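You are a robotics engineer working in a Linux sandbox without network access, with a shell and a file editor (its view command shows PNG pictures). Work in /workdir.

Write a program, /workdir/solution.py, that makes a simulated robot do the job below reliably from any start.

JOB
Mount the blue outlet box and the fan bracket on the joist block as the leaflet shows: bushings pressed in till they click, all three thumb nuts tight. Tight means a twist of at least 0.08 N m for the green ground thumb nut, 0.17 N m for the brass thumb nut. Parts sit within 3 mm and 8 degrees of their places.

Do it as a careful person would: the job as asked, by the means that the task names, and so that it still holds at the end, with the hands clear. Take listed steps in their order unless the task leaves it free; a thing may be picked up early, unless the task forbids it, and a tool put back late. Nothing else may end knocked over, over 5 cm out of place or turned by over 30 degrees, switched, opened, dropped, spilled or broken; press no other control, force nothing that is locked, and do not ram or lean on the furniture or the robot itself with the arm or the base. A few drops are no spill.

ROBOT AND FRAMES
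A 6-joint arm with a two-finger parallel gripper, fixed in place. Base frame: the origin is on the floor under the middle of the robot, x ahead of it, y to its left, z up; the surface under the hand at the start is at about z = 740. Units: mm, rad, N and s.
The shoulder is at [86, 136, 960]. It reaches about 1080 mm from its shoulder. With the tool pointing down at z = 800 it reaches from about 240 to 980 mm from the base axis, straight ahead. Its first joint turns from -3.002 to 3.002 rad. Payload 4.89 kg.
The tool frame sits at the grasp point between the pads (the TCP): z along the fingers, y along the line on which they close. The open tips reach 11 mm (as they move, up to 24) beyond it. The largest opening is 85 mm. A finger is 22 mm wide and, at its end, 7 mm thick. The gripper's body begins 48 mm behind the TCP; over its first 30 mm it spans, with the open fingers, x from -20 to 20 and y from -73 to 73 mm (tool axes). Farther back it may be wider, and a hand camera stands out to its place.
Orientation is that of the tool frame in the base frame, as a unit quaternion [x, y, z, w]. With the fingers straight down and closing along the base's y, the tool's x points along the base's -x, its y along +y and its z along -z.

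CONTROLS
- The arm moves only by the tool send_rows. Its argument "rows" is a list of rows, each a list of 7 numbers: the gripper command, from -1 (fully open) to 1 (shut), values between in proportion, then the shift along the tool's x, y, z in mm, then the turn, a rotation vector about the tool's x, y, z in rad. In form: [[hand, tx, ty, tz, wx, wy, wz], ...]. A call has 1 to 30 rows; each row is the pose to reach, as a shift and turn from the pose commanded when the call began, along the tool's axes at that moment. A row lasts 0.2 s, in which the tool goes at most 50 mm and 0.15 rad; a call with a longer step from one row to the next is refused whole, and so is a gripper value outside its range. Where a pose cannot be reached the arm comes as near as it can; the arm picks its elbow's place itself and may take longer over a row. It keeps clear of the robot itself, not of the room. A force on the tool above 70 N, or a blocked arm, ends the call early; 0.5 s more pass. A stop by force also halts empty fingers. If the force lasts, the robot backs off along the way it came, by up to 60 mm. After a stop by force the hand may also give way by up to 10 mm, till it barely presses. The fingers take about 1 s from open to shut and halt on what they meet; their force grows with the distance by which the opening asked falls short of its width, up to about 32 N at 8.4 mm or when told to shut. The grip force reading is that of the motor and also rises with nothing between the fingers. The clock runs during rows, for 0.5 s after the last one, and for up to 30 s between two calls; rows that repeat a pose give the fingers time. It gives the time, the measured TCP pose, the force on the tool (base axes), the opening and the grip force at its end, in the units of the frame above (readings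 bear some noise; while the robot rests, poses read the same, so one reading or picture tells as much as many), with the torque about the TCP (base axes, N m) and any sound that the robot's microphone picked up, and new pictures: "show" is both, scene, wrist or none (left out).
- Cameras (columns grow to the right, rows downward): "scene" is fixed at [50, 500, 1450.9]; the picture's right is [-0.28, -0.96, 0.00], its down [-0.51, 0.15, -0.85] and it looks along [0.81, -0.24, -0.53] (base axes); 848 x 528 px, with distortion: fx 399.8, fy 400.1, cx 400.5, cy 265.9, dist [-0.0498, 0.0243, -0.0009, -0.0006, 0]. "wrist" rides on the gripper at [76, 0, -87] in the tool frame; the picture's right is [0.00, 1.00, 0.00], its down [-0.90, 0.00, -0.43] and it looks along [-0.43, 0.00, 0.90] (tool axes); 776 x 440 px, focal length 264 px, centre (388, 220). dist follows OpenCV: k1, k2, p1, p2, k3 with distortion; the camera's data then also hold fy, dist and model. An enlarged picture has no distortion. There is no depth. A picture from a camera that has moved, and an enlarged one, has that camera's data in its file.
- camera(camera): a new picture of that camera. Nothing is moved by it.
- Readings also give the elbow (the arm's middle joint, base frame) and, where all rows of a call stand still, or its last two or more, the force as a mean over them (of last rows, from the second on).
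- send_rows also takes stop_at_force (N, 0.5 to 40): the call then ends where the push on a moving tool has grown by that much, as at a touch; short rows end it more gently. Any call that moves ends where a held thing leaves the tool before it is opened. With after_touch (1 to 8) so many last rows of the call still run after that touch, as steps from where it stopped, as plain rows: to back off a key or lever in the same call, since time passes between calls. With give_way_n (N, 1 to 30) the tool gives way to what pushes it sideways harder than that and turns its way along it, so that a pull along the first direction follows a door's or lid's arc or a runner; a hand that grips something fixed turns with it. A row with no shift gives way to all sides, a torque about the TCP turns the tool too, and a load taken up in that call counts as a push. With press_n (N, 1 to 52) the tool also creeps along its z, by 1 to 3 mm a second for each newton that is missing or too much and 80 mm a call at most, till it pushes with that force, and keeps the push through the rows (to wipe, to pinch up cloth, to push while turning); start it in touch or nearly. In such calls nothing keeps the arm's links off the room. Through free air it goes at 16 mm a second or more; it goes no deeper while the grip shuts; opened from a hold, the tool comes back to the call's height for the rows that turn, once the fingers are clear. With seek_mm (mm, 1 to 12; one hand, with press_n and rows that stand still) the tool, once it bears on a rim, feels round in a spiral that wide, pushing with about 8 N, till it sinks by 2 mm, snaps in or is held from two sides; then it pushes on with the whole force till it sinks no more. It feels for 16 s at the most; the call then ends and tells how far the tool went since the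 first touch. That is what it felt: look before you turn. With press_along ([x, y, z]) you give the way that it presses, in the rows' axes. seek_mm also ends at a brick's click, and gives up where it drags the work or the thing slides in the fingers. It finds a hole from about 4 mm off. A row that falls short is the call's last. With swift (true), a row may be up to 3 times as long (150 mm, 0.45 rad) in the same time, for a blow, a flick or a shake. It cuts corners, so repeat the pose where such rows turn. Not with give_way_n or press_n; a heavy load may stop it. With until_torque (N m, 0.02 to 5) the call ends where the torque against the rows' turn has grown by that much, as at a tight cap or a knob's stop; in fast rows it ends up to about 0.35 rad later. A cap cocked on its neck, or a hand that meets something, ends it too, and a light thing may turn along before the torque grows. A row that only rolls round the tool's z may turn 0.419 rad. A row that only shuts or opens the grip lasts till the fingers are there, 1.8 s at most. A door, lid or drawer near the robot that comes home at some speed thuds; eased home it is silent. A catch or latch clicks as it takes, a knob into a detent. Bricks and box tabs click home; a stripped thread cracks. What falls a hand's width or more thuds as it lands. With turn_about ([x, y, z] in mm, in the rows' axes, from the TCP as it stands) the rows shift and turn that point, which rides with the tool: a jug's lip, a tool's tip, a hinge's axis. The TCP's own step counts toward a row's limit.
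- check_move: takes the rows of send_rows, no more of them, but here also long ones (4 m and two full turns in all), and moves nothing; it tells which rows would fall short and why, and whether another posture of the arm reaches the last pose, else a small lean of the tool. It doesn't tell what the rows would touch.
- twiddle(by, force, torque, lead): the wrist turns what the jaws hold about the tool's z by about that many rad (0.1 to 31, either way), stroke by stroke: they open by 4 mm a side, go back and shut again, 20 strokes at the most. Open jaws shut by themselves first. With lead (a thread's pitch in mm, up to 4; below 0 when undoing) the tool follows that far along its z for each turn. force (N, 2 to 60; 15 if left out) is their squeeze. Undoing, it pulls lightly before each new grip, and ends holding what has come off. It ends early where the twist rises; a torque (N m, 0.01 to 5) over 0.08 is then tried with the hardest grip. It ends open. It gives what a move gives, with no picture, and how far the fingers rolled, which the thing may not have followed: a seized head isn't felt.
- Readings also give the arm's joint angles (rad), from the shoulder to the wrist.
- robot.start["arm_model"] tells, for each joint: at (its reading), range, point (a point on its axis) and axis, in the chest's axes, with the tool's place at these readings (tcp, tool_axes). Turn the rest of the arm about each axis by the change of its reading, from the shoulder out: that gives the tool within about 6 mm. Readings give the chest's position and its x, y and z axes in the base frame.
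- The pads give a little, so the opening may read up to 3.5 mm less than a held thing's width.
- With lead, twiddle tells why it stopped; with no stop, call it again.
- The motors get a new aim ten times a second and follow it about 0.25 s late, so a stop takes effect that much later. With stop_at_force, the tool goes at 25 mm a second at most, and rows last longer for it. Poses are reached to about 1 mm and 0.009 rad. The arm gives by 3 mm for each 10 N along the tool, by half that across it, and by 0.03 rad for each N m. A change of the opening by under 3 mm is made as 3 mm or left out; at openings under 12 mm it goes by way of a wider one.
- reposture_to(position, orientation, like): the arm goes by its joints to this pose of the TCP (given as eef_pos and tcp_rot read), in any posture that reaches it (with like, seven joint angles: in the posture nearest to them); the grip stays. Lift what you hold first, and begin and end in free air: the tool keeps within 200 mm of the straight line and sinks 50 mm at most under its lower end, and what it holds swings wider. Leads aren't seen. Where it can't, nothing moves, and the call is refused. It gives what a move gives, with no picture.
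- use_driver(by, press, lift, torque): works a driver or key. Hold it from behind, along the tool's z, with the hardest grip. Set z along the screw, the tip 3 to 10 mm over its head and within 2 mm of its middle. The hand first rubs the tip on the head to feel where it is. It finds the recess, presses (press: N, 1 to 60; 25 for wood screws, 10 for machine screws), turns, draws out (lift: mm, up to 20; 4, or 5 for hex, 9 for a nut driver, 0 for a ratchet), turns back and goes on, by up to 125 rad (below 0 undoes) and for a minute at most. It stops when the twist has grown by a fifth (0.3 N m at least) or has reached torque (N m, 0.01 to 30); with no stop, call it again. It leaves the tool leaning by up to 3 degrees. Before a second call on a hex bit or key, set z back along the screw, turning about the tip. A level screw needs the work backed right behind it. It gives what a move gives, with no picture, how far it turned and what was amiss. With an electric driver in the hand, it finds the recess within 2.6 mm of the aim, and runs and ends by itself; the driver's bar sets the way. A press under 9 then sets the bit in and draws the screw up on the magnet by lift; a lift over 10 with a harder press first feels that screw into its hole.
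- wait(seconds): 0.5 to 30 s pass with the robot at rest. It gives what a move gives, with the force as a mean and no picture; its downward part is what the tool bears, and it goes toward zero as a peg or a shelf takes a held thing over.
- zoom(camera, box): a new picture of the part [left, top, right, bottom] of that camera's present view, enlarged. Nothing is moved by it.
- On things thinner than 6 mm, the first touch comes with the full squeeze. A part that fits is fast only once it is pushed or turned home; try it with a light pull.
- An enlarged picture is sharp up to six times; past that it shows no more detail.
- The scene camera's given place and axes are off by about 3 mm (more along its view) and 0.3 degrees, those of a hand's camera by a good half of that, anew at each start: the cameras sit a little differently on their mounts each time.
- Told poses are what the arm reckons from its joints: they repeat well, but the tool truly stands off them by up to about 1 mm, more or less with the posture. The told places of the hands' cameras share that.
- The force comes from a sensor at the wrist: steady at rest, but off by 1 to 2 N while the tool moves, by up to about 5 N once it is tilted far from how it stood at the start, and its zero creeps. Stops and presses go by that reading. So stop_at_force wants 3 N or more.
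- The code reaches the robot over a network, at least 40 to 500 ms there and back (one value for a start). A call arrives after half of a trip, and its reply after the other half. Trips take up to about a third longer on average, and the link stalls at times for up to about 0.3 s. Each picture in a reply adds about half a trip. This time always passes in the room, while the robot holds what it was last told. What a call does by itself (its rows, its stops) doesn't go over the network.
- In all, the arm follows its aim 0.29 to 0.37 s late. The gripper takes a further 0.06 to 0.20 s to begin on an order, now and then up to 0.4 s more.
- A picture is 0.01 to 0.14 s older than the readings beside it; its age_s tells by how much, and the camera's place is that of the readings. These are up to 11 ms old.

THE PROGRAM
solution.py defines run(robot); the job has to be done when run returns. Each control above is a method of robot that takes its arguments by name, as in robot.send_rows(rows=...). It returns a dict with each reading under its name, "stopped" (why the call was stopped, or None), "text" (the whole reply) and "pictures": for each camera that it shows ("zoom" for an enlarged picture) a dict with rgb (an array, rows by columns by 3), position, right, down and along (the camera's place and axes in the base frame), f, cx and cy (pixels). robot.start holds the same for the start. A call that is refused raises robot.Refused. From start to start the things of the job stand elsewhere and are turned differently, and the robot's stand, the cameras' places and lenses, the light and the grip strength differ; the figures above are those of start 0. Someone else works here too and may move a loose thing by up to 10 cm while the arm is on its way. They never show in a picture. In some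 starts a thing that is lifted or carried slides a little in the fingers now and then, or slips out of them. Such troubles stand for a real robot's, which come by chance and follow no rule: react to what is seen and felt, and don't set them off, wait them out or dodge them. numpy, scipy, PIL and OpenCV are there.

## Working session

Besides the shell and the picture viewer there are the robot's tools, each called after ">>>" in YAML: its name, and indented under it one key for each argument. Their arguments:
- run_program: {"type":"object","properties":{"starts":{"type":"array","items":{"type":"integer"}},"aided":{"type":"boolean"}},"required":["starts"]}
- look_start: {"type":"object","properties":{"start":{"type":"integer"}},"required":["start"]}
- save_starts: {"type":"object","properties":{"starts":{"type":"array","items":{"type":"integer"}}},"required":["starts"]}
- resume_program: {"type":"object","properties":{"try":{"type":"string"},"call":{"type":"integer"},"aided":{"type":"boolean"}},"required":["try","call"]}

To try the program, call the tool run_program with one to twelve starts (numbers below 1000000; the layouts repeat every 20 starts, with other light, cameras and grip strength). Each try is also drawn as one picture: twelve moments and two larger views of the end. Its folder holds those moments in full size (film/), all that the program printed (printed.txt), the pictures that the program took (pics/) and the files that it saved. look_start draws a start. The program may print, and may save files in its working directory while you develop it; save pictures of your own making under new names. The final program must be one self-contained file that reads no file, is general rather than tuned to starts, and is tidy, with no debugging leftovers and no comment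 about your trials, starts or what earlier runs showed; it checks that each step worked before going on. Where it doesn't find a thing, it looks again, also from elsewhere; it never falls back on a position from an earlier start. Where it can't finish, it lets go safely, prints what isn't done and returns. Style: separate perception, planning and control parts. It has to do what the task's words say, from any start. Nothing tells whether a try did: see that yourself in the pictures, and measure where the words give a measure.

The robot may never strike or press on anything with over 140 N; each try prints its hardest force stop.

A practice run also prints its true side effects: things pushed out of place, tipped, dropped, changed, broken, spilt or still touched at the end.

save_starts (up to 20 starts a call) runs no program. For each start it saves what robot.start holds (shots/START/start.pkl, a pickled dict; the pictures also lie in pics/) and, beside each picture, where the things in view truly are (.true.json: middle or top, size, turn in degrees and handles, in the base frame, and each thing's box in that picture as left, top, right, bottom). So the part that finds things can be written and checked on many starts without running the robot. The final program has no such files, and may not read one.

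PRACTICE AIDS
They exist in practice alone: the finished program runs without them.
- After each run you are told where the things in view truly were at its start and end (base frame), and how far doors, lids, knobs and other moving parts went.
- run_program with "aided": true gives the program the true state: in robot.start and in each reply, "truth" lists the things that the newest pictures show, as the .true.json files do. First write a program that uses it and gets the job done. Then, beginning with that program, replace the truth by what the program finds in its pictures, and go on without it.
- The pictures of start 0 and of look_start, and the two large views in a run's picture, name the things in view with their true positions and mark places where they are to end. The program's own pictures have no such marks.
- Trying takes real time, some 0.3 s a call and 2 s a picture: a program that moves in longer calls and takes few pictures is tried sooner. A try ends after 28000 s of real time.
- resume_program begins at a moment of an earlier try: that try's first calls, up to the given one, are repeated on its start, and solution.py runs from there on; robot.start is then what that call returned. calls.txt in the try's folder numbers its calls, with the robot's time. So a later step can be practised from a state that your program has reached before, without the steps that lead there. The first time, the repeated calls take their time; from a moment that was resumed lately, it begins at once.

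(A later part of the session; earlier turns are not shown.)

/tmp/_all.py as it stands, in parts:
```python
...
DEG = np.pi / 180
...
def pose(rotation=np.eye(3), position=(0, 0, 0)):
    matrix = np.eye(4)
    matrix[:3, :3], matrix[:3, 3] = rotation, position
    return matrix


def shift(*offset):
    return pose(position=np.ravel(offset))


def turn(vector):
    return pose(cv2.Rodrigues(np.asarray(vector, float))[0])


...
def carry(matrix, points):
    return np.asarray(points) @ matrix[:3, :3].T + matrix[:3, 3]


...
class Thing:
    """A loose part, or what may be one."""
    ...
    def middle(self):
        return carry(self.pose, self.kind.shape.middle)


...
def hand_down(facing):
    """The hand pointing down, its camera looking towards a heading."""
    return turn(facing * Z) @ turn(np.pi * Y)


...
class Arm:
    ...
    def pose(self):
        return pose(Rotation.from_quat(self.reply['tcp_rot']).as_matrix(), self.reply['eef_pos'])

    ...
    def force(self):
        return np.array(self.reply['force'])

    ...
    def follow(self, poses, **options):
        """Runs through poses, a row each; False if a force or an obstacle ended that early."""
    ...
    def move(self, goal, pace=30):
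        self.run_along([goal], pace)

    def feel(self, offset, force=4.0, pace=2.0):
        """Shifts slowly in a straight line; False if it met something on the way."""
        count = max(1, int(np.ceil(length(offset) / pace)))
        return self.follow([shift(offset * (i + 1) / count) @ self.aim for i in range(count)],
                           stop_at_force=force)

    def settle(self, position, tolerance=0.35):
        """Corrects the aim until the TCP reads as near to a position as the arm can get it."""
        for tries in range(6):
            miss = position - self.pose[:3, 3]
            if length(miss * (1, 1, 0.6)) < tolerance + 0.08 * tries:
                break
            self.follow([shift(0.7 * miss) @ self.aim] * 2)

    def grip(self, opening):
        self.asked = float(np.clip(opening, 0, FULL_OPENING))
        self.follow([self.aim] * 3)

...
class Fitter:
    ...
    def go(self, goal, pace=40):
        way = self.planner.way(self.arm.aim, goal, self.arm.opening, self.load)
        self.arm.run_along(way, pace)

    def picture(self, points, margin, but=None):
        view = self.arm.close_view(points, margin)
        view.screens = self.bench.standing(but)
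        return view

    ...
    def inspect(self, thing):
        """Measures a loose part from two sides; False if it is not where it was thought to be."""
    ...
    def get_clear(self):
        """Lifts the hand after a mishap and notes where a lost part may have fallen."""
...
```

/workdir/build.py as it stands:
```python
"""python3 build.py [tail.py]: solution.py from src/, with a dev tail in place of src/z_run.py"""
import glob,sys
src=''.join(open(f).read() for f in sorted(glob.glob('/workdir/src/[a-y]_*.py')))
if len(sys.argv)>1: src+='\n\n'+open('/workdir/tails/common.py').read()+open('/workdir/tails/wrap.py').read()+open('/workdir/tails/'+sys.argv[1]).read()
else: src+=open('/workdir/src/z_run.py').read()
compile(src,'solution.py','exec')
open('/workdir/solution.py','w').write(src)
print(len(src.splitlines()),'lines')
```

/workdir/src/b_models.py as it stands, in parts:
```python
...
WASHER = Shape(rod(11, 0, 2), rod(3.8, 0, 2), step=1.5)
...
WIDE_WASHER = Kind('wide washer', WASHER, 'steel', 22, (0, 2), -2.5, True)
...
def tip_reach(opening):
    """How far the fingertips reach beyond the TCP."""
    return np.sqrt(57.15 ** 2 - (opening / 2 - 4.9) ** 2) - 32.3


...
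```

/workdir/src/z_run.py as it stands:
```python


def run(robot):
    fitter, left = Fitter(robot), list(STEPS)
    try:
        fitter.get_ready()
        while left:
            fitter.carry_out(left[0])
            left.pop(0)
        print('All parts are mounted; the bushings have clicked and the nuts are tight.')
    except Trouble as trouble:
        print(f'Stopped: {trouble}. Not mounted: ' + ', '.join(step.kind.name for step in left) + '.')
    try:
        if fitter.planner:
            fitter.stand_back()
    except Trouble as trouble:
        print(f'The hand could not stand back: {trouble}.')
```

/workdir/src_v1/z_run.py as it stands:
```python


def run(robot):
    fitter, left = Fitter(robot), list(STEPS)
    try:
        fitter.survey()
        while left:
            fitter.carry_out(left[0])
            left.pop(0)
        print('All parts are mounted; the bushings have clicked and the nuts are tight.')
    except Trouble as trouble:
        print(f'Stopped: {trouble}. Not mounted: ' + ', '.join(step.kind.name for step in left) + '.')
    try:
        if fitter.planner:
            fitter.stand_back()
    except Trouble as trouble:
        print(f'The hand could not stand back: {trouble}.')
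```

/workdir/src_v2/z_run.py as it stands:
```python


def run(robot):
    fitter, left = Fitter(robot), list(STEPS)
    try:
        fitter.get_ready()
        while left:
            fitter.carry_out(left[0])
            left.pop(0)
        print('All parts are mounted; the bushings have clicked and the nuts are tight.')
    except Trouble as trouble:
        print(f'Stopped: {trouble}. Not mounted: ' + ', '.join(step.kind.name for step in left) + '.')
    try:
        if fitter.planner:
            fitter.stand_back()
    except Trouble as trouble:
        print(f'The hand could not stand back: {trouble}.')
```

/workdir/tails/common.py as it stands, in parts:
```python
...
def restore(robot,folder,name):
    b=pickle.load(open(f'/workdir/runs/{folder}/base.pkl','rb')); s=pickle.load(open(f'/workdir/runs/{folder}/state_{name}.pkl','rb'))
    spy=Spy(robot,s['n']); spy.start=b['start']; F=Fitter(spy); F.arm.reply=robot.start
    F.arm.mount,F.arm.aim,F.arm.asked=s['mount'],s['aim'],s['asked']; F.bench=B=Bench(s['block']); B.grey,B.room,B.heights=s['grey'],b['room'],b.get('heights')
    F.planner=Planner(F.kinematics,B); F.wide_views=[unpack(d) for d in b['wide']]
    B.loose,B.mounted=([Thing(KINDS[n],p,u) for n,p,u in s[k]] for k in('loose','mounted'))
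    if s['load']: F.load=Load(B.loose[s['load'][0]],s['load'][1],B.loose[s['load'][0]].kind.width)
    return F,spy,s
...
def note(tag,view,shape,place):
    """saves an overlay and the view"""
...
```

>>> resume_program:
  try: "runs/031_start120"
  call: 588

```text
start 120: the program ran to its end; ended at 1965 s after 41 calls; force stops 0; side effects: none; picture: runs/032_start120/film.png
truly, at the start (base frame, mm): blue outlet box middle [507.0, 129.0, 767.0], turned 61.0 degrees; steel spacer middle [789.0, 45.0, 758.0], turned 123.0 degrees; rubber isolator middle [667.0, -656.0, 744.0], turned -35.0 degrees; wide washer middle [628.0, -470.0, 759.0], turned -90.0 degrees; steel spacer middle [522.0, -51.0, 767.0], turned -66.0 degrees; rubber isolator middle [411.0, -477.0, 744.0], turned 60.0 degrees; wide washer middle [568.0, -470.0, 759.0], turned -90.0 degrees; ball seat bracket middle [760.0, -517.0, 772.0], turned 15.0 degrees; green ground thumb nut middle [640.0, 178.0, 748.0], turned 108.0 degrees; cable bushing middle [723.0, -190.0, 758.0], turned 106.0 degrees; brass thumb nut middle [628.0, -535.0, 756.0], turned 90.0 degrees; cable bushing middle [776.0, 118.0, 749.0], turned 58.0 degrees; brass thumb nut middle [568.0, -535.0, 756.0], turned 90.0 degrees
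truly, at the end (base frame, mm): blue outlet box middle [598.0, -239.0, 814.0], turned -90.0 degrees; steel spacer middle [640.0, -281.0, 816.0], turned 79.0 degrees; rubber isolator middle [639.0, -281.0, 838.0], turned -3.0 degrees; wide washer middle [588.0, -435.0, 750.0], turned -96.0 degrees; wide washer middle [568.0, -470.0, 759.0], turned -90.0 degrees; ball seat bracket middle [598.0, -239.0, 868.0], turned -45.0 degrees; green ground thumb nut middle [598.0, -239.0, 810.0], turned 68.0 degrees; brass thumb nut middle [628.0, -535.0, 756.0], turned 90.0 degrees; cable bushing middle [625.0, -210.0, 801.0], turned 89.0 degrees; brass thumb nut middle [568.0, -535.0, 756.0], turned 90.0 degrees; joist block middle [598.0, -239.0, 803.0], turned -90.0 degrees; grey kit board middle [623.0, -240.0, 751.0], turned -90.0 degrees; outlet box leaflet middle [897.0, -213.0, 873.0], turned -87.0 degrees; black plug middle [796.0, -758.0, 746.0], turned 1.0 degrees
ground 747.8582248668324
34 33.6 aim 780.49 z 780.7 F [-0.5  0.4  0.8]
34 33.6 aim 779.49 z 779.6 F [-0.2  0.2  0.9]
34 33.6 aim 778.49 z 778.4 F [-0.3  0.5  0.9]
34 33.6 aim 777.49 z 777.5 F [-0.3  0.7  0.9]
34 33.6 aim 776.49 z 776.4 F [-0.4  0.6  0.8]
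34 33.6 aim 775.49 z 775.4 F [-0.4  0.9  1.1]
34 33.6 aim 774.49 z 774.5 F [-0.4  0.9  1.2]
34 33.6 aim 773.49 z 773.5 F [-0.3  0.4  1.2]
34 33.6 aim 772.49 z 772.6 F [-0.3  0.3  1.1]
34 33.6 aim 771.49 z 772.1 F [-0.2  0.5  1. ]
34 33.6 aim 770.49 z 772.1 F [-0.7  0.2  3.6]
34 33.6 aim 769.49 z 771.9 F [-0.7  0.7  6.7]
24 23.7 aim 780.14 z 780.1 F [-0.2  0.3  0.6]
24 23.7 aim 779.14 z 778.9 F [-0.3  0.3  0.6]
24 23.7 aim 778.14 z 778.2 F [-0.5  0.8  1.1]
24 23.7 aim 777.14 z 777.2 F [-0.6  0.6  1.3]
24 23.7 aim 776.14 z 776.2 F [-0.2  0.5  1.3]
24 23.7 aim 775.14 z 775.2 F [-0.8  0.5  1.4]
24 23.7 aim 774.14 z 774.1 F [-0.6  0.6  1.2]
24 23.7 aim 773.14 z 773.2 F [-0.6  0.3  1.3]
24 23.7 aim 772.14 z 772.7 F [-0.4  0.3  2.4]
24 23.7 aim 771.14 z 772.7 F [-1.1  0.1  6.2]
24 23.7 aim 770.14 z 772.7 F [-1.2  0.6  8.4]
24 23.7 aim 769.14 z 772.7 F [-1.3  0.5  8.4]
```

```bash
cd /workdir && cat > tails/res.py <<'EOF'
def run(robot):
    F,spy,s=restore(robot,'031_start120','step8'); spy.n=588; F.arm.aim=F.arm.pose; F.arm.asked=F.arm.opening; A=F.arm
    F.get_clear()
    t=Thing(WIDE_WASHER,shift(587.3,-434.6,748.3)); F.bench.loose=[x for x in F.bench.loose if x.kind is not WIDE_WASHER or x.middle[0]<600]+[t]
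    def st(tag): print('   ',tag,'aim',A.aim[2,3].round(2),'p',A.pose[:3,3],'F',A.force,'o',A.opening,A.reply['finger_force'],str(A.reply['stopped'])[:50])
    for z,ask in ((773.3,20.5),(772.6,20.5),(771.5,20.5),(772.9,17)):
        if not F.inspect(t): print('lost'); return
        A.grip(27); goal=shift(*t.middle[:2],781)@hand_down(0); F.go(shift(30*Z)@goal); A.move(goal); A.settle(goal[:3,3])
        A.follow([shift((z-781)*k/4*Z)@A.aim for k in (1,2,3,4,4,4)]); st(f'down {z}')
        A.grip(ask); st('closed'); A.follow([A.aim]*3); st('rest')
        A.follow([shift(k*Z)@A.aim for k in (1,2,4,8,12,12)]); st('up')
        note('w',F.picture(t.middle,25),WASHER,t.pose)
        if A.opening>21:
            A.follow([shift(-k*Z)@A.aim for k in (4,8,10,10)]); A.grip(30)
        A.move(shift(30*Z)@goal)
EOF
python3 build.py res.py
```

```text
2325 lines
```

>>> resume_program:
  try: "runs/031_start120"
  call: 588

```text
start 120: the program ran to its end; ended at 2017 s after 63 calls; force stops 0; side effects: none; picture: runs/033_start120/film.png
truly, at the start (base frame, mm): blue outlet box middle [507.0, 129.0, 767.0], turned 61.0 degrees; steel spacer middle [789.0, 45.0, 758.0], turned 123.0 degrees; rubber isolator middle [667.0, -656.0, 744.0], turned -35.0 degrees; wide washer middle [628.0, -470.0, 759.0], turned -90.0 degrees; steel spacer middle [522.0, -51.0, 767.0], turned -66.0 degrees; rubber isolator middle [411.0, -477.0, 744.0], turned 60.0 degrees; wide washer middle [568.0, -470.0, 759.0], turned -90.0 degrees; ball seat bracket middle [760.0, -517.0, 772.0], turned 15.0 degrees; green ground thumb nut middle [640.0, 178.0, 748.0], turned 108.0 degrees; cable bushing middle [723.0, -190.0, 758.0], turned 106.0 degrees; brass thumb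 nut middle [628.0, -535.0, 756.0], turned 90.0 degrees; cable bushing middle [776.0, 118.0, 749.0], turned 58.0 degrees; brass thumb nut middle [568.0, -535.0, 756.0], turned 90.0 degrees
truly, at the end (base frame, mm): blue outlet box middle [598.0, -239.0, 814.0], turned -90.0 degrees; steel spacer middle [640.0, -281.0, 816.0], turned 79.0 degrees; rubber isolator middle [639.0, -281.0, 838.0], turned -3.0 degrees; wide washer middle [588.0, -435.0, 750.0], turned -96.0 degrees; wide washer middle [568.0, -470.0, 759.0], turned -90.0 degrees; ball seat bracket middle [598.0, -239.0, 868.0], turned -45.0 degrees; green ground thumb nut middle [598.0, -239.0, 810.0], turned 68.0 degrees; brass thumb nut middle [628.0, -535.0, 756.0], turned 90.0 degrees; brass thumb nut middle [568.0, -535.0, 756.0], turned 90.0 degrees; joist block middle [598.0, -239.0, 803.0], turned -90.0 degrees; grey kit board middle [623.0, -240.0, 751.0], turned -90.0 degrees; green plug middle [690.0, -758.0, 746.0], turned 179.0 degrees; red plug middle [726.0, -758.0, 746.0], turned 179.0 degrees; yellow plug middle [760.0, -758.0, 746.0], turned 1.0 degrees; outlet box leaflet middle [897.0, -213.0, 873.0], turned -87.0 degrees; black plug middle [796.0, -758.0, 746.0], turned 1.0 degrees
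  inspect [1, 2] wide washer [ 587.1 -434.2  749.8] [ 587.09 -434.25  748.8 ] T0.0 Y-0.0 sure 0.73 hover 0.4 guesses [0, 0]
    down 773.3 aim 773.86 p [ 587.2 -434.   773.2] F [-0.4  0.8  1.3] o 26.4 0.0 None
    closed aim 773.86 p [ 587.3 -434.2  774. ] F [-0.3  0.9  2.2] o 20.8 0.0 None
    rest aim 773.86 p [ 587.3 -434.3  774. ] F [-0.4  0.7  2.2] o 20.8 0.0 None
    up aim 785.86 p [ 587.2 -434.   785.6] F [-0.3  0.6  0.8] o 20.8 0.1 None
  inspect [4, 5] wide washer [ 587.3 -434.   749.9] [ 587.27 -433.98  748.88] T0.0 Y0.0 sure 0.74 hover 0.5 guesses [0, 0]
    down 772.6 aim 772.88 p [ 587.8 -434.5  772.8] F [-0.3  0.2  1.4] o 26.9 0.2 None
    closed aim 772.88 p [ 587.8 -434.3  774. ] F [-0.9  0.7  4. ] o 20.3 0.1 None
    rest aim 772.88 p [ 587.8 -434.3  774. ] F [-1.   0.7  4. ] o 20.3 0.0 None
    up aim 784.88 p [ 587.7 -434.2  785.2] F [-0.3  0.5  0.7] o 20.8 0.1 None
  inspect [7, 8] wide washer [ 586.9 -434.1  750.2] [ 586.92 -434.07  749.24] T0.0 Y0.1 sure 0.71 hover 0.9 guesses [0, 0]
    down 771.5 aim 771.99 p [ 587.2 -434.1  772.4] F [-0.7  0.8  3.2] o 26.9 0.2 None
    closed aim 771.99 p [ 587.  -434.4  773.9] F [-1.3  0.6  6.5] o 20.8 0.5 None
    rest aim 771.99 p [ 587.  -434.4  773.9] F [-1.4  0.7  6.4] o 20.8 0.2 None
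    up aim 783.99 p [ 586.8 -434.   783.6] F [-0.5 -0.2  0.7] o 20.8 0.1 None
  inspect [10, 11] wide washer [ 587.3 -434.4  749.6] [ 587.26 -434.45  748.6 ] T0.0 Y0.0 sure 0.72 hover 0.2 guesses [0, 0]
    down 772.9 aim 773.18 p [ 587.1 -434.1  772.6] F [-0.2  0.4  1.6] o 26.9 0.1 None
    closed aim 773.18 p [ 587.4 -434.4  774.8] F [-0.6  0.7  5.3] o 16.3 0.0 None
    rest aim 773.18 p [ 587.4 -434.4  774.8] F [-0.5  0.7  5.4] o 16.3 0.1 None
    up aim 785.18 p [ 587.5 -434.5  785. ] F [-0.4  0.4  0.7] o 16.8 0.0 None
```

```bash
cd /workdir && cat > tails/res.py <<'EOF'
def run(robot):
    F,spy,s=restore(robot,'031_start120','step8'); spy.n=588; F.arm.aim=F.arm.pose; F.arm.asked=F.arm.opening; A=F.arm
    F.get_clear()
    t=Thing(WIDE_WASHER,shift(587.3,-434.6,748.3)); F.bench.loose=[x for x in F.bench.loose if x.kind is not WIDE_WASHER or x.middle[0]<600]+[t]
    def st(tag): print('   ',tag,'aim',A.aim[2,3].round(2),'p',A.pose[:3,3],'Fz',A.force[2],'o',A.opening,A.reply['finger_force'],str(A.reply['stopped'])[:50])
    for pitch,press,ask in ((0,20,19),(20,3,19),(45,3,19),(45,12,19)):
        if not F.inspect(t): print('lost'); return
        A.grip(27); R=hand_down(-0.35)@turn(pitch*DEG*Y); corner=carry(R,[(x,0,tip_reach(22)) for x in (-11,11)]); c=corner.mean(0) if pitch==0 else corner[np.argmin(corner[:,2])]
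        goal=shift(np.r_[t.middle[:2],747.9+8]-c)@R; F.go(shift(30*Z)@goal); A.move(goal); A.settle(goal[:3,3]); idle=A.force[2]
        A.feel(-12*Z,3,0.5); A.follow([A.aim]*2); st(f'pitch {pitch} touch')
        for _ in range(3):
            miss=press-(A.force[2]-idle)
            if miss>1: A.follow([shift(-miss*0.25*Z)@A.aim]*4)
        st('pressed'); A.grip(ask); st('closed')
        up=0.3*max(0,A.force[2]-idle)
        A.follow([shift(k*Z)@A.aim for k in (up/2,up,up+1,up+2,up+4,up+8,up+12,up+12)]); st('up')
        note('w',F.picture(t.middle,25),WASHER,t.pose)
        if A.opening>21:
            A.follow([shift(-k*Z)@A.aim for k in (4,8,10,10)]); A.grip(30)
        A.move(shift(30*Z)@goal)
EOF
python3 build.py res.py
```

```text
2330 lines
```

>>> resume_program:
  try: "runs/031_start120"
  call: 588

```text
start 120: the program ran to its end; ended at 1982 s after 43 calls; force stops 0; side effects: ob washer is still touched; picture: runs/034_start120/film.png
truly, at the start (base frame, mm): blue outlet box middle [507.0, 129.0, 767.0], turned 61.0 degrees; steel spacer middle [789.0, 45.0, 758.0], turned 123.0 degrees; rubber isolator middle [667.0, -656.0, 744.0], turned -35.0 degrees; wide washer middle [628.0, -470.0, 759.0], turned -90.0 degrees; steel spacer middle [522.0, -51.0, 767.0], turned -66.0 degrees; rubber isolator middle [411.0, -477.0, 744.0], turned 60.0 degrees; wide washer middle [568.0, -470.0, 759.0], turned -90.0 degrees; ball seat bracket middle [760.0, -517.0, 772.0], turned 15.0 degrees; green ground thumb nut middle [640.0, 178.0, 748.0], turned 108.0 degrees; cable bushing middle [723.0, -190.0, 758.0], turned 106.0 degrees; brass thumb nut middle [628.0, -535.0, 756.0], turned 90.0 degrees; cable bushing middle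 [776.0, 118.0, 749.0], turned 58.0 degrees; brass thumb nut middle [568.0, -535.0, 756.0], turned 90.0 degrees
truly, at the end (base frame, mm): blue outlet box middle [598.0, -239.0, 814.0], turned -90.0 degrees; steel spacer middle [640.0, -281.0, 816.0], turned 79.0 degrees; rubber isolator middle [639.0, -281.0, 838.0], turned -3.0 degrees; wide washer middle [612.0, -437.0, 812.0], turned -83.0 degrees; wide washer middle [568.0, -470.0, 759.0], turned -90.0 degrees; ball seat bracket middle [598.0, -239.0, 868.0], turned -45.0 degrees; green ground thumb nut middle [598.0, -239.0, 810.0], turned 68.0 degrees; brass thumb nut middle [628.0, -535.0, 756.0], turned 90.0 degrees; brass thumb nut middle [568.0, -535.0, 756.0], turned 90.0 degrees; joist block middle [598.0, -239.0, 803.0], turned -90.0 degrees; grey kit board middle [623.0, -240.0, 751.0], turned -90.0 degrees; blue plug middle [654.0, -758.0, 746.0], turned 179.0 degrees; green plug middle [690.0, -758.0, 746.0], turned 179.0 degrees; red plug middle [726.0, -758.0, 746.0], turned 179.0 degrees; outlet box leaflet middle [897.0, -213.0, 873.0], turned -87.0 degrees; yellow plug middle [760.0, -758.0, 746.0], turned 1.0 degrees
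  inspect [1, 2] wide washer [ 587.3 -434.5  749.7] [ 587.29 -434.48  748.7 ] T0.0 Y-0.0 sure 0.74 hover 0.3 guesses [0, 0]
   [599] send_rows {'stop_at_force': 3} 24 p [587.6, -434.5, 772.6] F [-0.3, 0.2, 1.3] T [-0.05, -0.07, -0.05] o 26.9 0.2 stopped in row 21: the force on the tool changed by as much as was asked; the commanded pose now lies on the r
    pitch 0 touch aim 772.56 p [ 587.7 -434.6  772.5] Fz 2.0 o 26.9 0.1 None
    pressed aim 764.69 p [ 587.6 -434.7  772.5] Fz 18.8 o 27.2 1.9 None
    closed aim 764.69 p [ 587.9 -434.5  774.4] Fz 22.3 o 17.6 3.3 None
    up aim 783.14 p [ 587.4 -434.3  782.9] Fz 0.7 o 20.0 0.1 None
  inspect [4, 5] wide washer [ 586.5 -433.8  750.2] [ 586.54 -433.84  749.24] T0.0 Y0.0 sure 0.72 hover 0.9 guesses [0, 0]
   [621] send_rows {'stop_at_force': 3} 24 p [584.6, -433.0, 774.9] F [0.1, 0.7, 2.1] T [-0.2, -0.13, 0.0] o 27.2 0.0 stopped in row 23: the force on the tool changed by as much as was asked; the commanded pose now lies on the r
    pitch 20 touch aim 774.92 p [ 584.5 -433.   774.9] Fz 0.9 o 27.2 0.0 None
    pressed aim 774.22 p [ 584.9 -433.2  774.9] Fz 8.0 o 27.2 0.6 None
    closed aim 774.22 p [ 585.  -433.2  775.3] Fz 7.4 o 20.8 20.2 None
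    up aim 788.23 p [ 584.8 -432.8  787.6] Fz 0.4 o 20.8 20.4 None
  inspect [7, 8] wide washer [ 585.  -454.4  747. ] [ 585.03 -454.42  746.04] T0.0 Y0.0 sure 0.00 hover -2.3 guesses [0, 0]
lost
```

```bash
cd /workdir && ls && wc -l src/* && cat build.py && cat src/a_*.py src/b_*.py
```

```text
b_inspect.py
b_survey.py
bench_lib.py
build.py
corr2.pkl
dev.py
geo.py
mont.py
nm.py
pics
rep.py
runs
shots
solution.py
src
src_v1
src_v2
start0
t1.py
t10.py
t11.py
t12.py
t13.py
t14.py
t15.py
t16.py
t17.py
t2.py
t20.py
t21.py
t22.py
t23.py
t24.py
t25.py
t26.py
t27.py
t28.py
t29.py
t3.py
t4.py
t5.py
t6.py
t7.py
t8.py
t9.py
tab.py
tails
xlib.py
   229 src/a_geometry.py
   113 src/b_models.py
   238 src/c_vision.py
   435 src/d_survey.py
   194 src/e_bench.py
   327 src/f_plan.py
   123 src/g_arm.py
   516 src/i_job.py
    17 src/z_run.py
  2192 total
"""python3 build.py [tail.py]: solution.py from src/, with a dev tail in place of src/z_run.py"""
import glob,sys
src=''.join(open(f).read() for f in sorted(glob.glob('/workdir/src/[a-y]_*.py')))
if len(sys.argv)>1: src+='\n\n'+open('/workdir/tails/common.py').read()+open('/workdir/tails/wrap.py').read()+open('/workdir/tails/'+sys.argv[1]).read()
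else: src+=open('/workdir/src/z_run.py').read()
compile(src,'solution.py','exec')
open('/workdir/solution.py','w').write(src)
print(len(src.splitlines()),'lines')
"""Mounts the outlet box and the fan bracket on the joist block, in the leaflet's order.

Parts of this file: geometry and part models, perception, planning, control, the job.
Lengths are in mm and angles in rad; a pose is a 4 x 4 matrix.
"""
from collections import namedtuple
from contextlib import suppress
from functools import lru_cache
from itertools import product

import cv2
import numpy as np
from scipy import ndimage
from scipy.spatial.transform import Rotation

# ======================================================================================
# Geometry
# ======================================================================================

X, Y, Z = np.eye(3)
DEG = np.pi / 180


def unit(v):
    v = np.asarray(v, float)
    return v / np.maximum(np.linalg.norm(v, axis=-1, keepdims=True), 1e-12)


def length(v):
    return float(np.linalg.norm(v))


def angle_between(a, b):
    return float(np.arccos(np.clip(unit(a) @ unit(b), -1, 1)))


def wrap(angle):
    return (angle + np.pi) % (2 * np.pi) - np.pi


def pose(rotation=np.eye(3), position=(0, 0, 0)):
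    matrix = np.eye(4)
    matrix[:3, :3], matrix[:3, 3] = rotation, position
    return matrix


def shift(*offset):
    return pose(position=np.ravel(offset))


def turn(vector):
    return pose(cv2.Rodrigues(np.asarray(vector, float))[0])


def twist(vector):
    """The pose for a shift followed by a rotation vector."""
    return shift(vector[:3]) @ turn(vector[3:])


def untwist(matrix):
    return np.r_[matrix[:3, 3], Rotation.from_matrix(matrix[:3, :3]).as_rotvec()]


def inverse(matrix):
    rotation = matrix[:3, :3].T
    return pose(rotation, -rotation @ matrix[:3, 3])


def carry(matrix, points):
    return np.asarray(points) @ matrix[:3, :3].T + matrix[:3, 3]


def swing(start, end):
    """The shortest rotation that takes one direction to another."""
    axis = np.cross(start, end)
    if length(axis) < 1e-9:
        axis = np.cross(start, X if abs(start[0]) < 0.9 else Y)
    return turn(unit(axis) * angle_between(start, end))


def blend(start, end, share):
    return start @ twist(untwist(inverse(start) @ end) * share)


def heading(vector):
    return float(np.arctan2(vector[1], vector[0]))


def tilt_of(matrix):
    return angle_between(matrix[:3, 2], Z)


def levelled(matrix):
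    return shift(matrix[:3, 3]) @ turn(heading(matrix[:3, 0]) * Z)


class Cone:
    """An upright frustum."""

    def __init__(self, x, y, r0, z0, r1, z1):
        self.x, self.y, self.r0, self.z0, self.r1, self.z1 = x, y, r0, z0, r1, z1
        self.slope = (r1 - r0) / (z1 - z0)

    def distance(self, p, overlap=0.0):
        z = p[..., 2]
        radius = self.r0 + self.slope * (np.clip(z, self.z0, self.z1) - self.z0)
        side = np.hypot(p[..., 0] - self.x, p[..., 1] - self.y) - radius
        return combine(side, np.maximum(self.z0 - z, z - self.z1) - overlap)

    def curves(self, step):
        for r, z in ((self.r0, self.z0), (self.r1, self.z1)):
            a = np.linspace(0, 2 * np.pi, max(12, int(2 * np.pi * r / step)), endpoint=False)
            yield (np.c_[self.x + r * np.cos(a), self.y + r * np.sin(a), z + 0 * a],
                   np.c_[-np.sin(a), np.cos(a), 0 * a])

    def outline(self, eye, step):
        """The two lines along which an eye sees the mantle end."""
        away = np.hypot(eye[0] - self.x, eye[1] - self.y)
        if self.slope or away < 1.5 * self.r0:
            return
        for sign in (-1, 1):
            a = heading(eye[:2] - (self.x, self.y)) + sign * np.arccos(self.r0 / away)
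            x, y = self.x + self.r0 * np.cos(a), self.y + self.r0 * np.sin(a)
            yield segment((x, y, self.z0), (x, y, self.z1), step)


class Prism:
    """A convex polygon (counter-clockwise) drawn out along the last of the given axes."""

    def __init__(self, corners, low, high, axes=(0, 1, 2)):
        self.corners, self.low, self.high = np.array(corners, float), low, high
        self.axes = list(axes)
        sides = unit(np.roll(self.corners, -1, 0) - self.corners)
        self.normals = np.c_[sides[:, 1], -sides[:, 0]]
        self.offsets = (self.normals * self.corners).sum(1)

    def distance(self, p, overlap=0.0):
        u, v, w = (p[..., axis] for axis in self.axes)
        side = np.maximum.reduce([u * a + v * b - c
                                  for (a, b), c in zip(self.normals, self.offsets)])
        return combine(side, np.maximum(self.low - w, w - self.high) - overlap)

    def curves(self, step):
        order = np.argsort(self.axes)
        for a, b in zip(self.corners, np.roll(self.corners, -1, 0)):
            for start, end in (((*a, self.low), (*b, self.low)), ((*a, self.high), (*b, self.high)),
                               ((*a, self.low), (*a, self.high))):
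                yield segment(np.array(start)[order], np.array(end)[order], step)

    def outline(self, eye, step):
        return ()


def combine(side, end):
    both = np.hypot(np.maximum(side, 0), np.maximum(end, 0))
    return both + np.minimum(np.maximum(side, end), 0)


def segment(start, end, step):
    start, end = np.array(start, float), np.array(end, float)
    count = int(round(length(end - start) / step))
    shares = (np.arange(count)[:, None] + 0.5) / max(count, 1)
    return start + shares * (end - start), np.tile(unit(end - start), (count, 1))


def slab(x0, x1, y0, y1, z0, z1):
    return Prism([(x0, y0), (x1, y0), (x1, y1), (x0, y1)], z0, z1)


def lathe(profile, at=(0, 0)):
    """The cones of a turned piece, from its (radius, height) profile."""
    return [Cone(*at, *a, *b) for a, b in zip(profile, profile[1:]) if b[1] > a[1]]


def rod(radius, z0, z1, at=(0, 0)):
    return lathe([(radius, z0), (radius, z1)], at)


class Shape:
    """Solids less cuts, plus things set into the cuts, with the edges that a camera can see."""

    def __init__(self, solids, cuts=(), inserts=(), step=2.0):
        self.solids, self.cuts, self.inserts, self.step = solids, list(cuts), list(inserts), step
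        curves = [c for piece in solids + self.cuts + self.inserts for c in piece.curves(step)]
        points, tangents = (np.vstack(column) for column in zip(*curves))
        keep = np.zeros(len(points), bool)
        keep[np.unique(points.round(2) + 0.0, axis=0, return_index=True)[1]] = True
        keep &= self.on_surface(points)
        self.points, self.tangents = points[keep], tangents[keep]
        self.middle = (self.points.min(0) + self.points.max(0)) / 2
        self.radius = np.linalg.norm(self.points - self.middle, axis=1).max()

    def distance(self, p):
        """About the signed distance of points from the surface."""
        d = np.minimum.reduce([piece.distance(p) for piece in self.solids])
        for piece in self.cuts:
            d = np.maximum(d, -piece.distance(p, 0.3))
        for piece in self.inserts:
            d = np.minimum(d, piece.distance(p))
        return d

    def on_surface(self, points):
        around = self.distance(points[:, None] + 0.3 * np.array(list(product((-1, 1), repeat=3))))
        return (around.min(1) < -0.05) & (around.max(1) > 0.05)

    def hides(self, points, eye):
        """Which points lie behind this shape for the eye (all in the shape's frame)."""
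        rays = unit(eye - points)
        along = ((self.middle - points) * rays).sum(1)
        chord = self.radius ** 2 + along ** 2 - ((self.middle - points) ** 2).sum(1)
        near = (chord > 0) & (along + np.sqrt(np.abs(chord)) > 0.5)
        half = np.sqrt(chord[near])
        first = np.maximum(along[near] - half, 0.5)
        last = np.minimum(along[near] + half, np.linalg.norm(eye - points[near], axis=1))
        shares = np.linspace(0, 1, int(np.clip(2 * self.radius, 24, 90))) ** 1.6
        steps = first[:, None] + (last - first)[:, None] * shares
        samples = points[near, None] + steps[..., None] * rays[near, None]
        hidden = np.zeros(len(points), bool)
        hidden[near] = (self.distance(samples.astype(np.float32)) < -0.08).any(1)
        return hidden

    def edges_from(self, eye):
        """The points and tangents of the edges that are in sight of the eye."""
        lines = [line for piece in self.solids + self.inserts
                 for line in piece.outline(eye, self.step)]
        points = np.vstack([self.points] + [line[0] for line in lines])
        tangents = np.vstack([self.tangents] + [line[1] for line in lines])
        seen = ~self.hides(points, eye) & (self.distance(points) < 0.1)
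        return points[seen], tangents[seen]


# ======================================================================================
# Models of the kit and of the hand
# ======================================================================================

def mirrored(corners):
    """A polygon that is symmetric about both axes, from its corners in the first quadrant."""
    half = corners + [(-x, y) for x, y in corners[::-1]]
    return half + [(-x, -y) for x, y in half]


def both_sides(profile, half_width):
    """A profile in the y-z plane and its mirror image, drawn out along x."""
    return [Prism(corners, -half_width, half_width, (1, 2, 0))
            for corners in (profile, [(-y, z) for y, z in profile[::-1]])]


# The bench frame lies in the middle of the block's top: x away from the robot, z up.
STUDS = [(42.0, -42.0), (-42.0, 42.0)]
CABLE_HOLES = [(28.0, 28.0), (-28.0, -28.0)]
STUD_TOP, BOARD_TOP, TABLE_TOP = 62.0, -46.0, -55.0
BOX_FLOOR, BOX_RIM, BOSS_TOP, GROUND_STUD_TOP = 2.7, 37.5, 7.0, 13.4

BLOCK = Shape([slab(-68, 68, -95, 95, -38, 0)]
              + [c for at in STUDS for c in lathe([(2.9, 0), (2.9, 61), (1.6, STUD_TOP)], at)],
              [c for at in CABLE_HOLES for c in rod(13.4, -38, 0, at)], step=4)
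BLOCK_FOOT = Shape([slab(-72, 72, -110, 110, BOARD_TOP, -38)], step=8)
BOARD = Shape([slab(-95, 145, -360, 360, TABLE_TOP, BOARD_TOP)], step=10)
PEGS = Shape([c for x in (-30, 30) for c in rod(6.5, BOARD_TOP, BOARD_TOP + 9, (x, -230))]
             + [c for y in (186, 245) for c in rod(3, BOARD_TOP, BOARD_TOP + 14, (-38, y))])

# The parts' frames lie in the middle of their undersides, z up as they are mounted.
BOX = Shape([slab(-59.3, 59.3, -59.3, 59.3, 0, BOX_RIM)],
            [slab(-56.7, 56.7, -56.7, 56.7, BOX_FLOOR, BOX_RIM),
             slab(-56, 56, -56, 56, BOX_FLOOR + 1, 3 * BOX_RIM)]
            + [c for at in STUDS for c in rod(4.2, 0, BOX_FLOOR, at)]
            + [c for at in CABLE_HOLES for c in rod(11.4, 0, BOX_FLOOR, at)],
            lathe([(6.8, BOX_FLOOR), (6.8, BOSS_TOP), (2.3, BOSS_TOP), (2.3, 12.6),
                   (1.6, GROUND_STUD_TOP)]),
            step=3.5)
BRACKET_HOLES, LEG_WIDTH = [(59.4, 0.0), (-59.4, 0.0)], 19.2
BRACKET = Shape([Prism(mirrored([(72.6, 10.5), (68.6, 13.7), (14, 35)]), 0, 3)] + rod(26, 40, 50)
                + both_sides([(29.4, 3), (32.2, 3), (26, 40), (23.2, 40)], LEG_WIDTH / 2),
                [c for at in BRACKET_HOLES for c in rod(3.8, 0, 3, at)] + rod(13.8, 0, 3)
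                + lathe([(22.3, 40), (16.5, 50)]) + [slab(0, 30, -12, 12, 40, 50)], step=2.5)
GREEN = Shape(lathe([(7.1, 0), (7.1, 5), (9.8, 5), (9.8, 14.2), (9.1, 15)]), rod(2.9, 0, 15),
              step=1.3)
BRASS = Shape(lathe([(7.6, 0), (7.6, 5), (11.9, 5), (11.9, 14.2), (11.2, 15)]), rod(3.4, 0, 15),
              step=1.5)
BUSHING = Shape(lathe([(10.6, 0), (10.6, 6), (14.1, 6), (14.1, 18)]),
                lathe([(7, 0), (7, 17), (8, 18)]), step=2)
SPACER = Shape(rod(7, 0, 36), lathe([(4.35, 0), (3.5, 0.85), (3.5, 35.15), (4.35, 36)]), step=1.5)
ISOLATOR = Shape(rod(11, 0, 9), lathe([(4.7, 0), (3.7, 1), (3.7, 8), (4.7, 9)]), step=1.5)
WASHER = Shape(rod(11, 0, 2), rod(3.8, 0, 2), step=1.5)

# width: across the jaws; band: the heights between which the jaws bear on it;
# tips: how far above its underside the fingertips end; flips: both ends are alike.
Kind = namedtuple('Kind', 'name shape colour width band tips flips')
OUTLET_BOX = Kind('blue outlet box', BOX, 'blue', 2.6, (15, BOX_RIM), 15, False)
FAN_BRACKET = Kind('fan bracket', BRACKET, 'black', 52, (40, 50), 39.5, False)
GREEN_NUT = Kind('green ground thumb nut', GREEN, 'green', 19.6, (5, 14.2), 4, False)
BRASS_NUT = Kind('brass thumb nut', BRASS, 'brass', 23.8, (5, 14.2), 5, False)
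CABLE_BUSHING = Kind('cable bushing', BUSHING, 'white', 28.2, (6, 18), 9, False)
STEEL_SPACER = Kind('steel spacer', SPACER, 'steel', 14, (0, 36), 24, True)
RUBBER_ISOLATOR = Kind('rubber isolator', ISOLATOR, 'red', 22, (0, 9), 1.5, True)
WIDE_WASHER = Kind('wide washer', WASHER, 'steel', 22, (0, 2), -2.5, True)
LARGE = (OUTLET_BOX, FAN_BRACKET)
SMALL = (GREEN_NUT, BRASS_NUT, RUBBER_ISOLATOR, CABLE_BUSHING, STEEL_SPACER, WIDE_WASHER)

FULL_OPENING, PAD_HALF_WIDTH = 85.0, 11.0
CAMERA_PITCH = 25.5 * DEG
CAMERA_MOUNT = shift(75.1, 0, -87.2) @ turn(-CAMERA_PITCH * Y) @ turn(np.pi / 2 * Z)


def tip_reach(opening):
    """How far the fingertips reach beyond the TCP."""
    return np.sqrt(57.15 ** 2 - (opening / 2 - 4.9) ** 2) - 32.3


@lru_cache(None)
def fingers(opening):
    """The pads, their linkages and the palm, in the tool frame."""
    y, z = opening / 2, tip_reach(opening)
    outer = max(63, y + 31)
    return Shape(
        both_sides([(y, z - 38), (y + 6.5, z - 38), (y + 6.5, z), (y, z)], PAD_HALF_WIDTH)
        + both_sides([(y + 5, z - 40), (y + 13, z - 40), (y + 13, z - 6), (y + 5, z - 6)], 7.5)
        + both_sides([(min(y, 7), -87), (40, -100), (outer, -72 - y / 2), (y + 33, z - 45),
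                      (y + 15, z - 38), (y, z - 38)], 14)
        + [Prism([(-42, -100), (42, -100), (42, -80), (25, -50), (-25, -50), (-42, -80)],
                 -19.5, 19.5, (1, 2, 0))], step=4)


def skin(shape, step):
    """Points all over a shape's surface."""
    axes = [np.arange(a - step, b + step, step)
            for a, b in zip(shape.points.min(0), shape.points.max(0))]
    grid = np.stack(np.meshgrid(*axes), -1).reshape(-1, 3)
    depth = shape.distance(grid)
    return np.vstack([shape.points, grid[(depth <= 0) & (depth > -step)]])


HAND_BODY = skin(Shape(rod(38.5, -215, -100) + [slab(62, 100, -13, 13, -120, -84),
                                                slab(36, 70, -6, 6, -130, -105),
                                                slab(-55, -30, -15, 15, -125, -84)], step=10), 12)


@lru_cache(None)
def hand_points(opening):
    """Points on the hand, and the gap that each should keep from things."""
    points = np.vstack([skin(fingers(opening), 6), HAND_BODY])
    return points, 0.7 + 0.045 * np.maximum(tip_reach(opening) - points[:, 2] - 12, 0)
```

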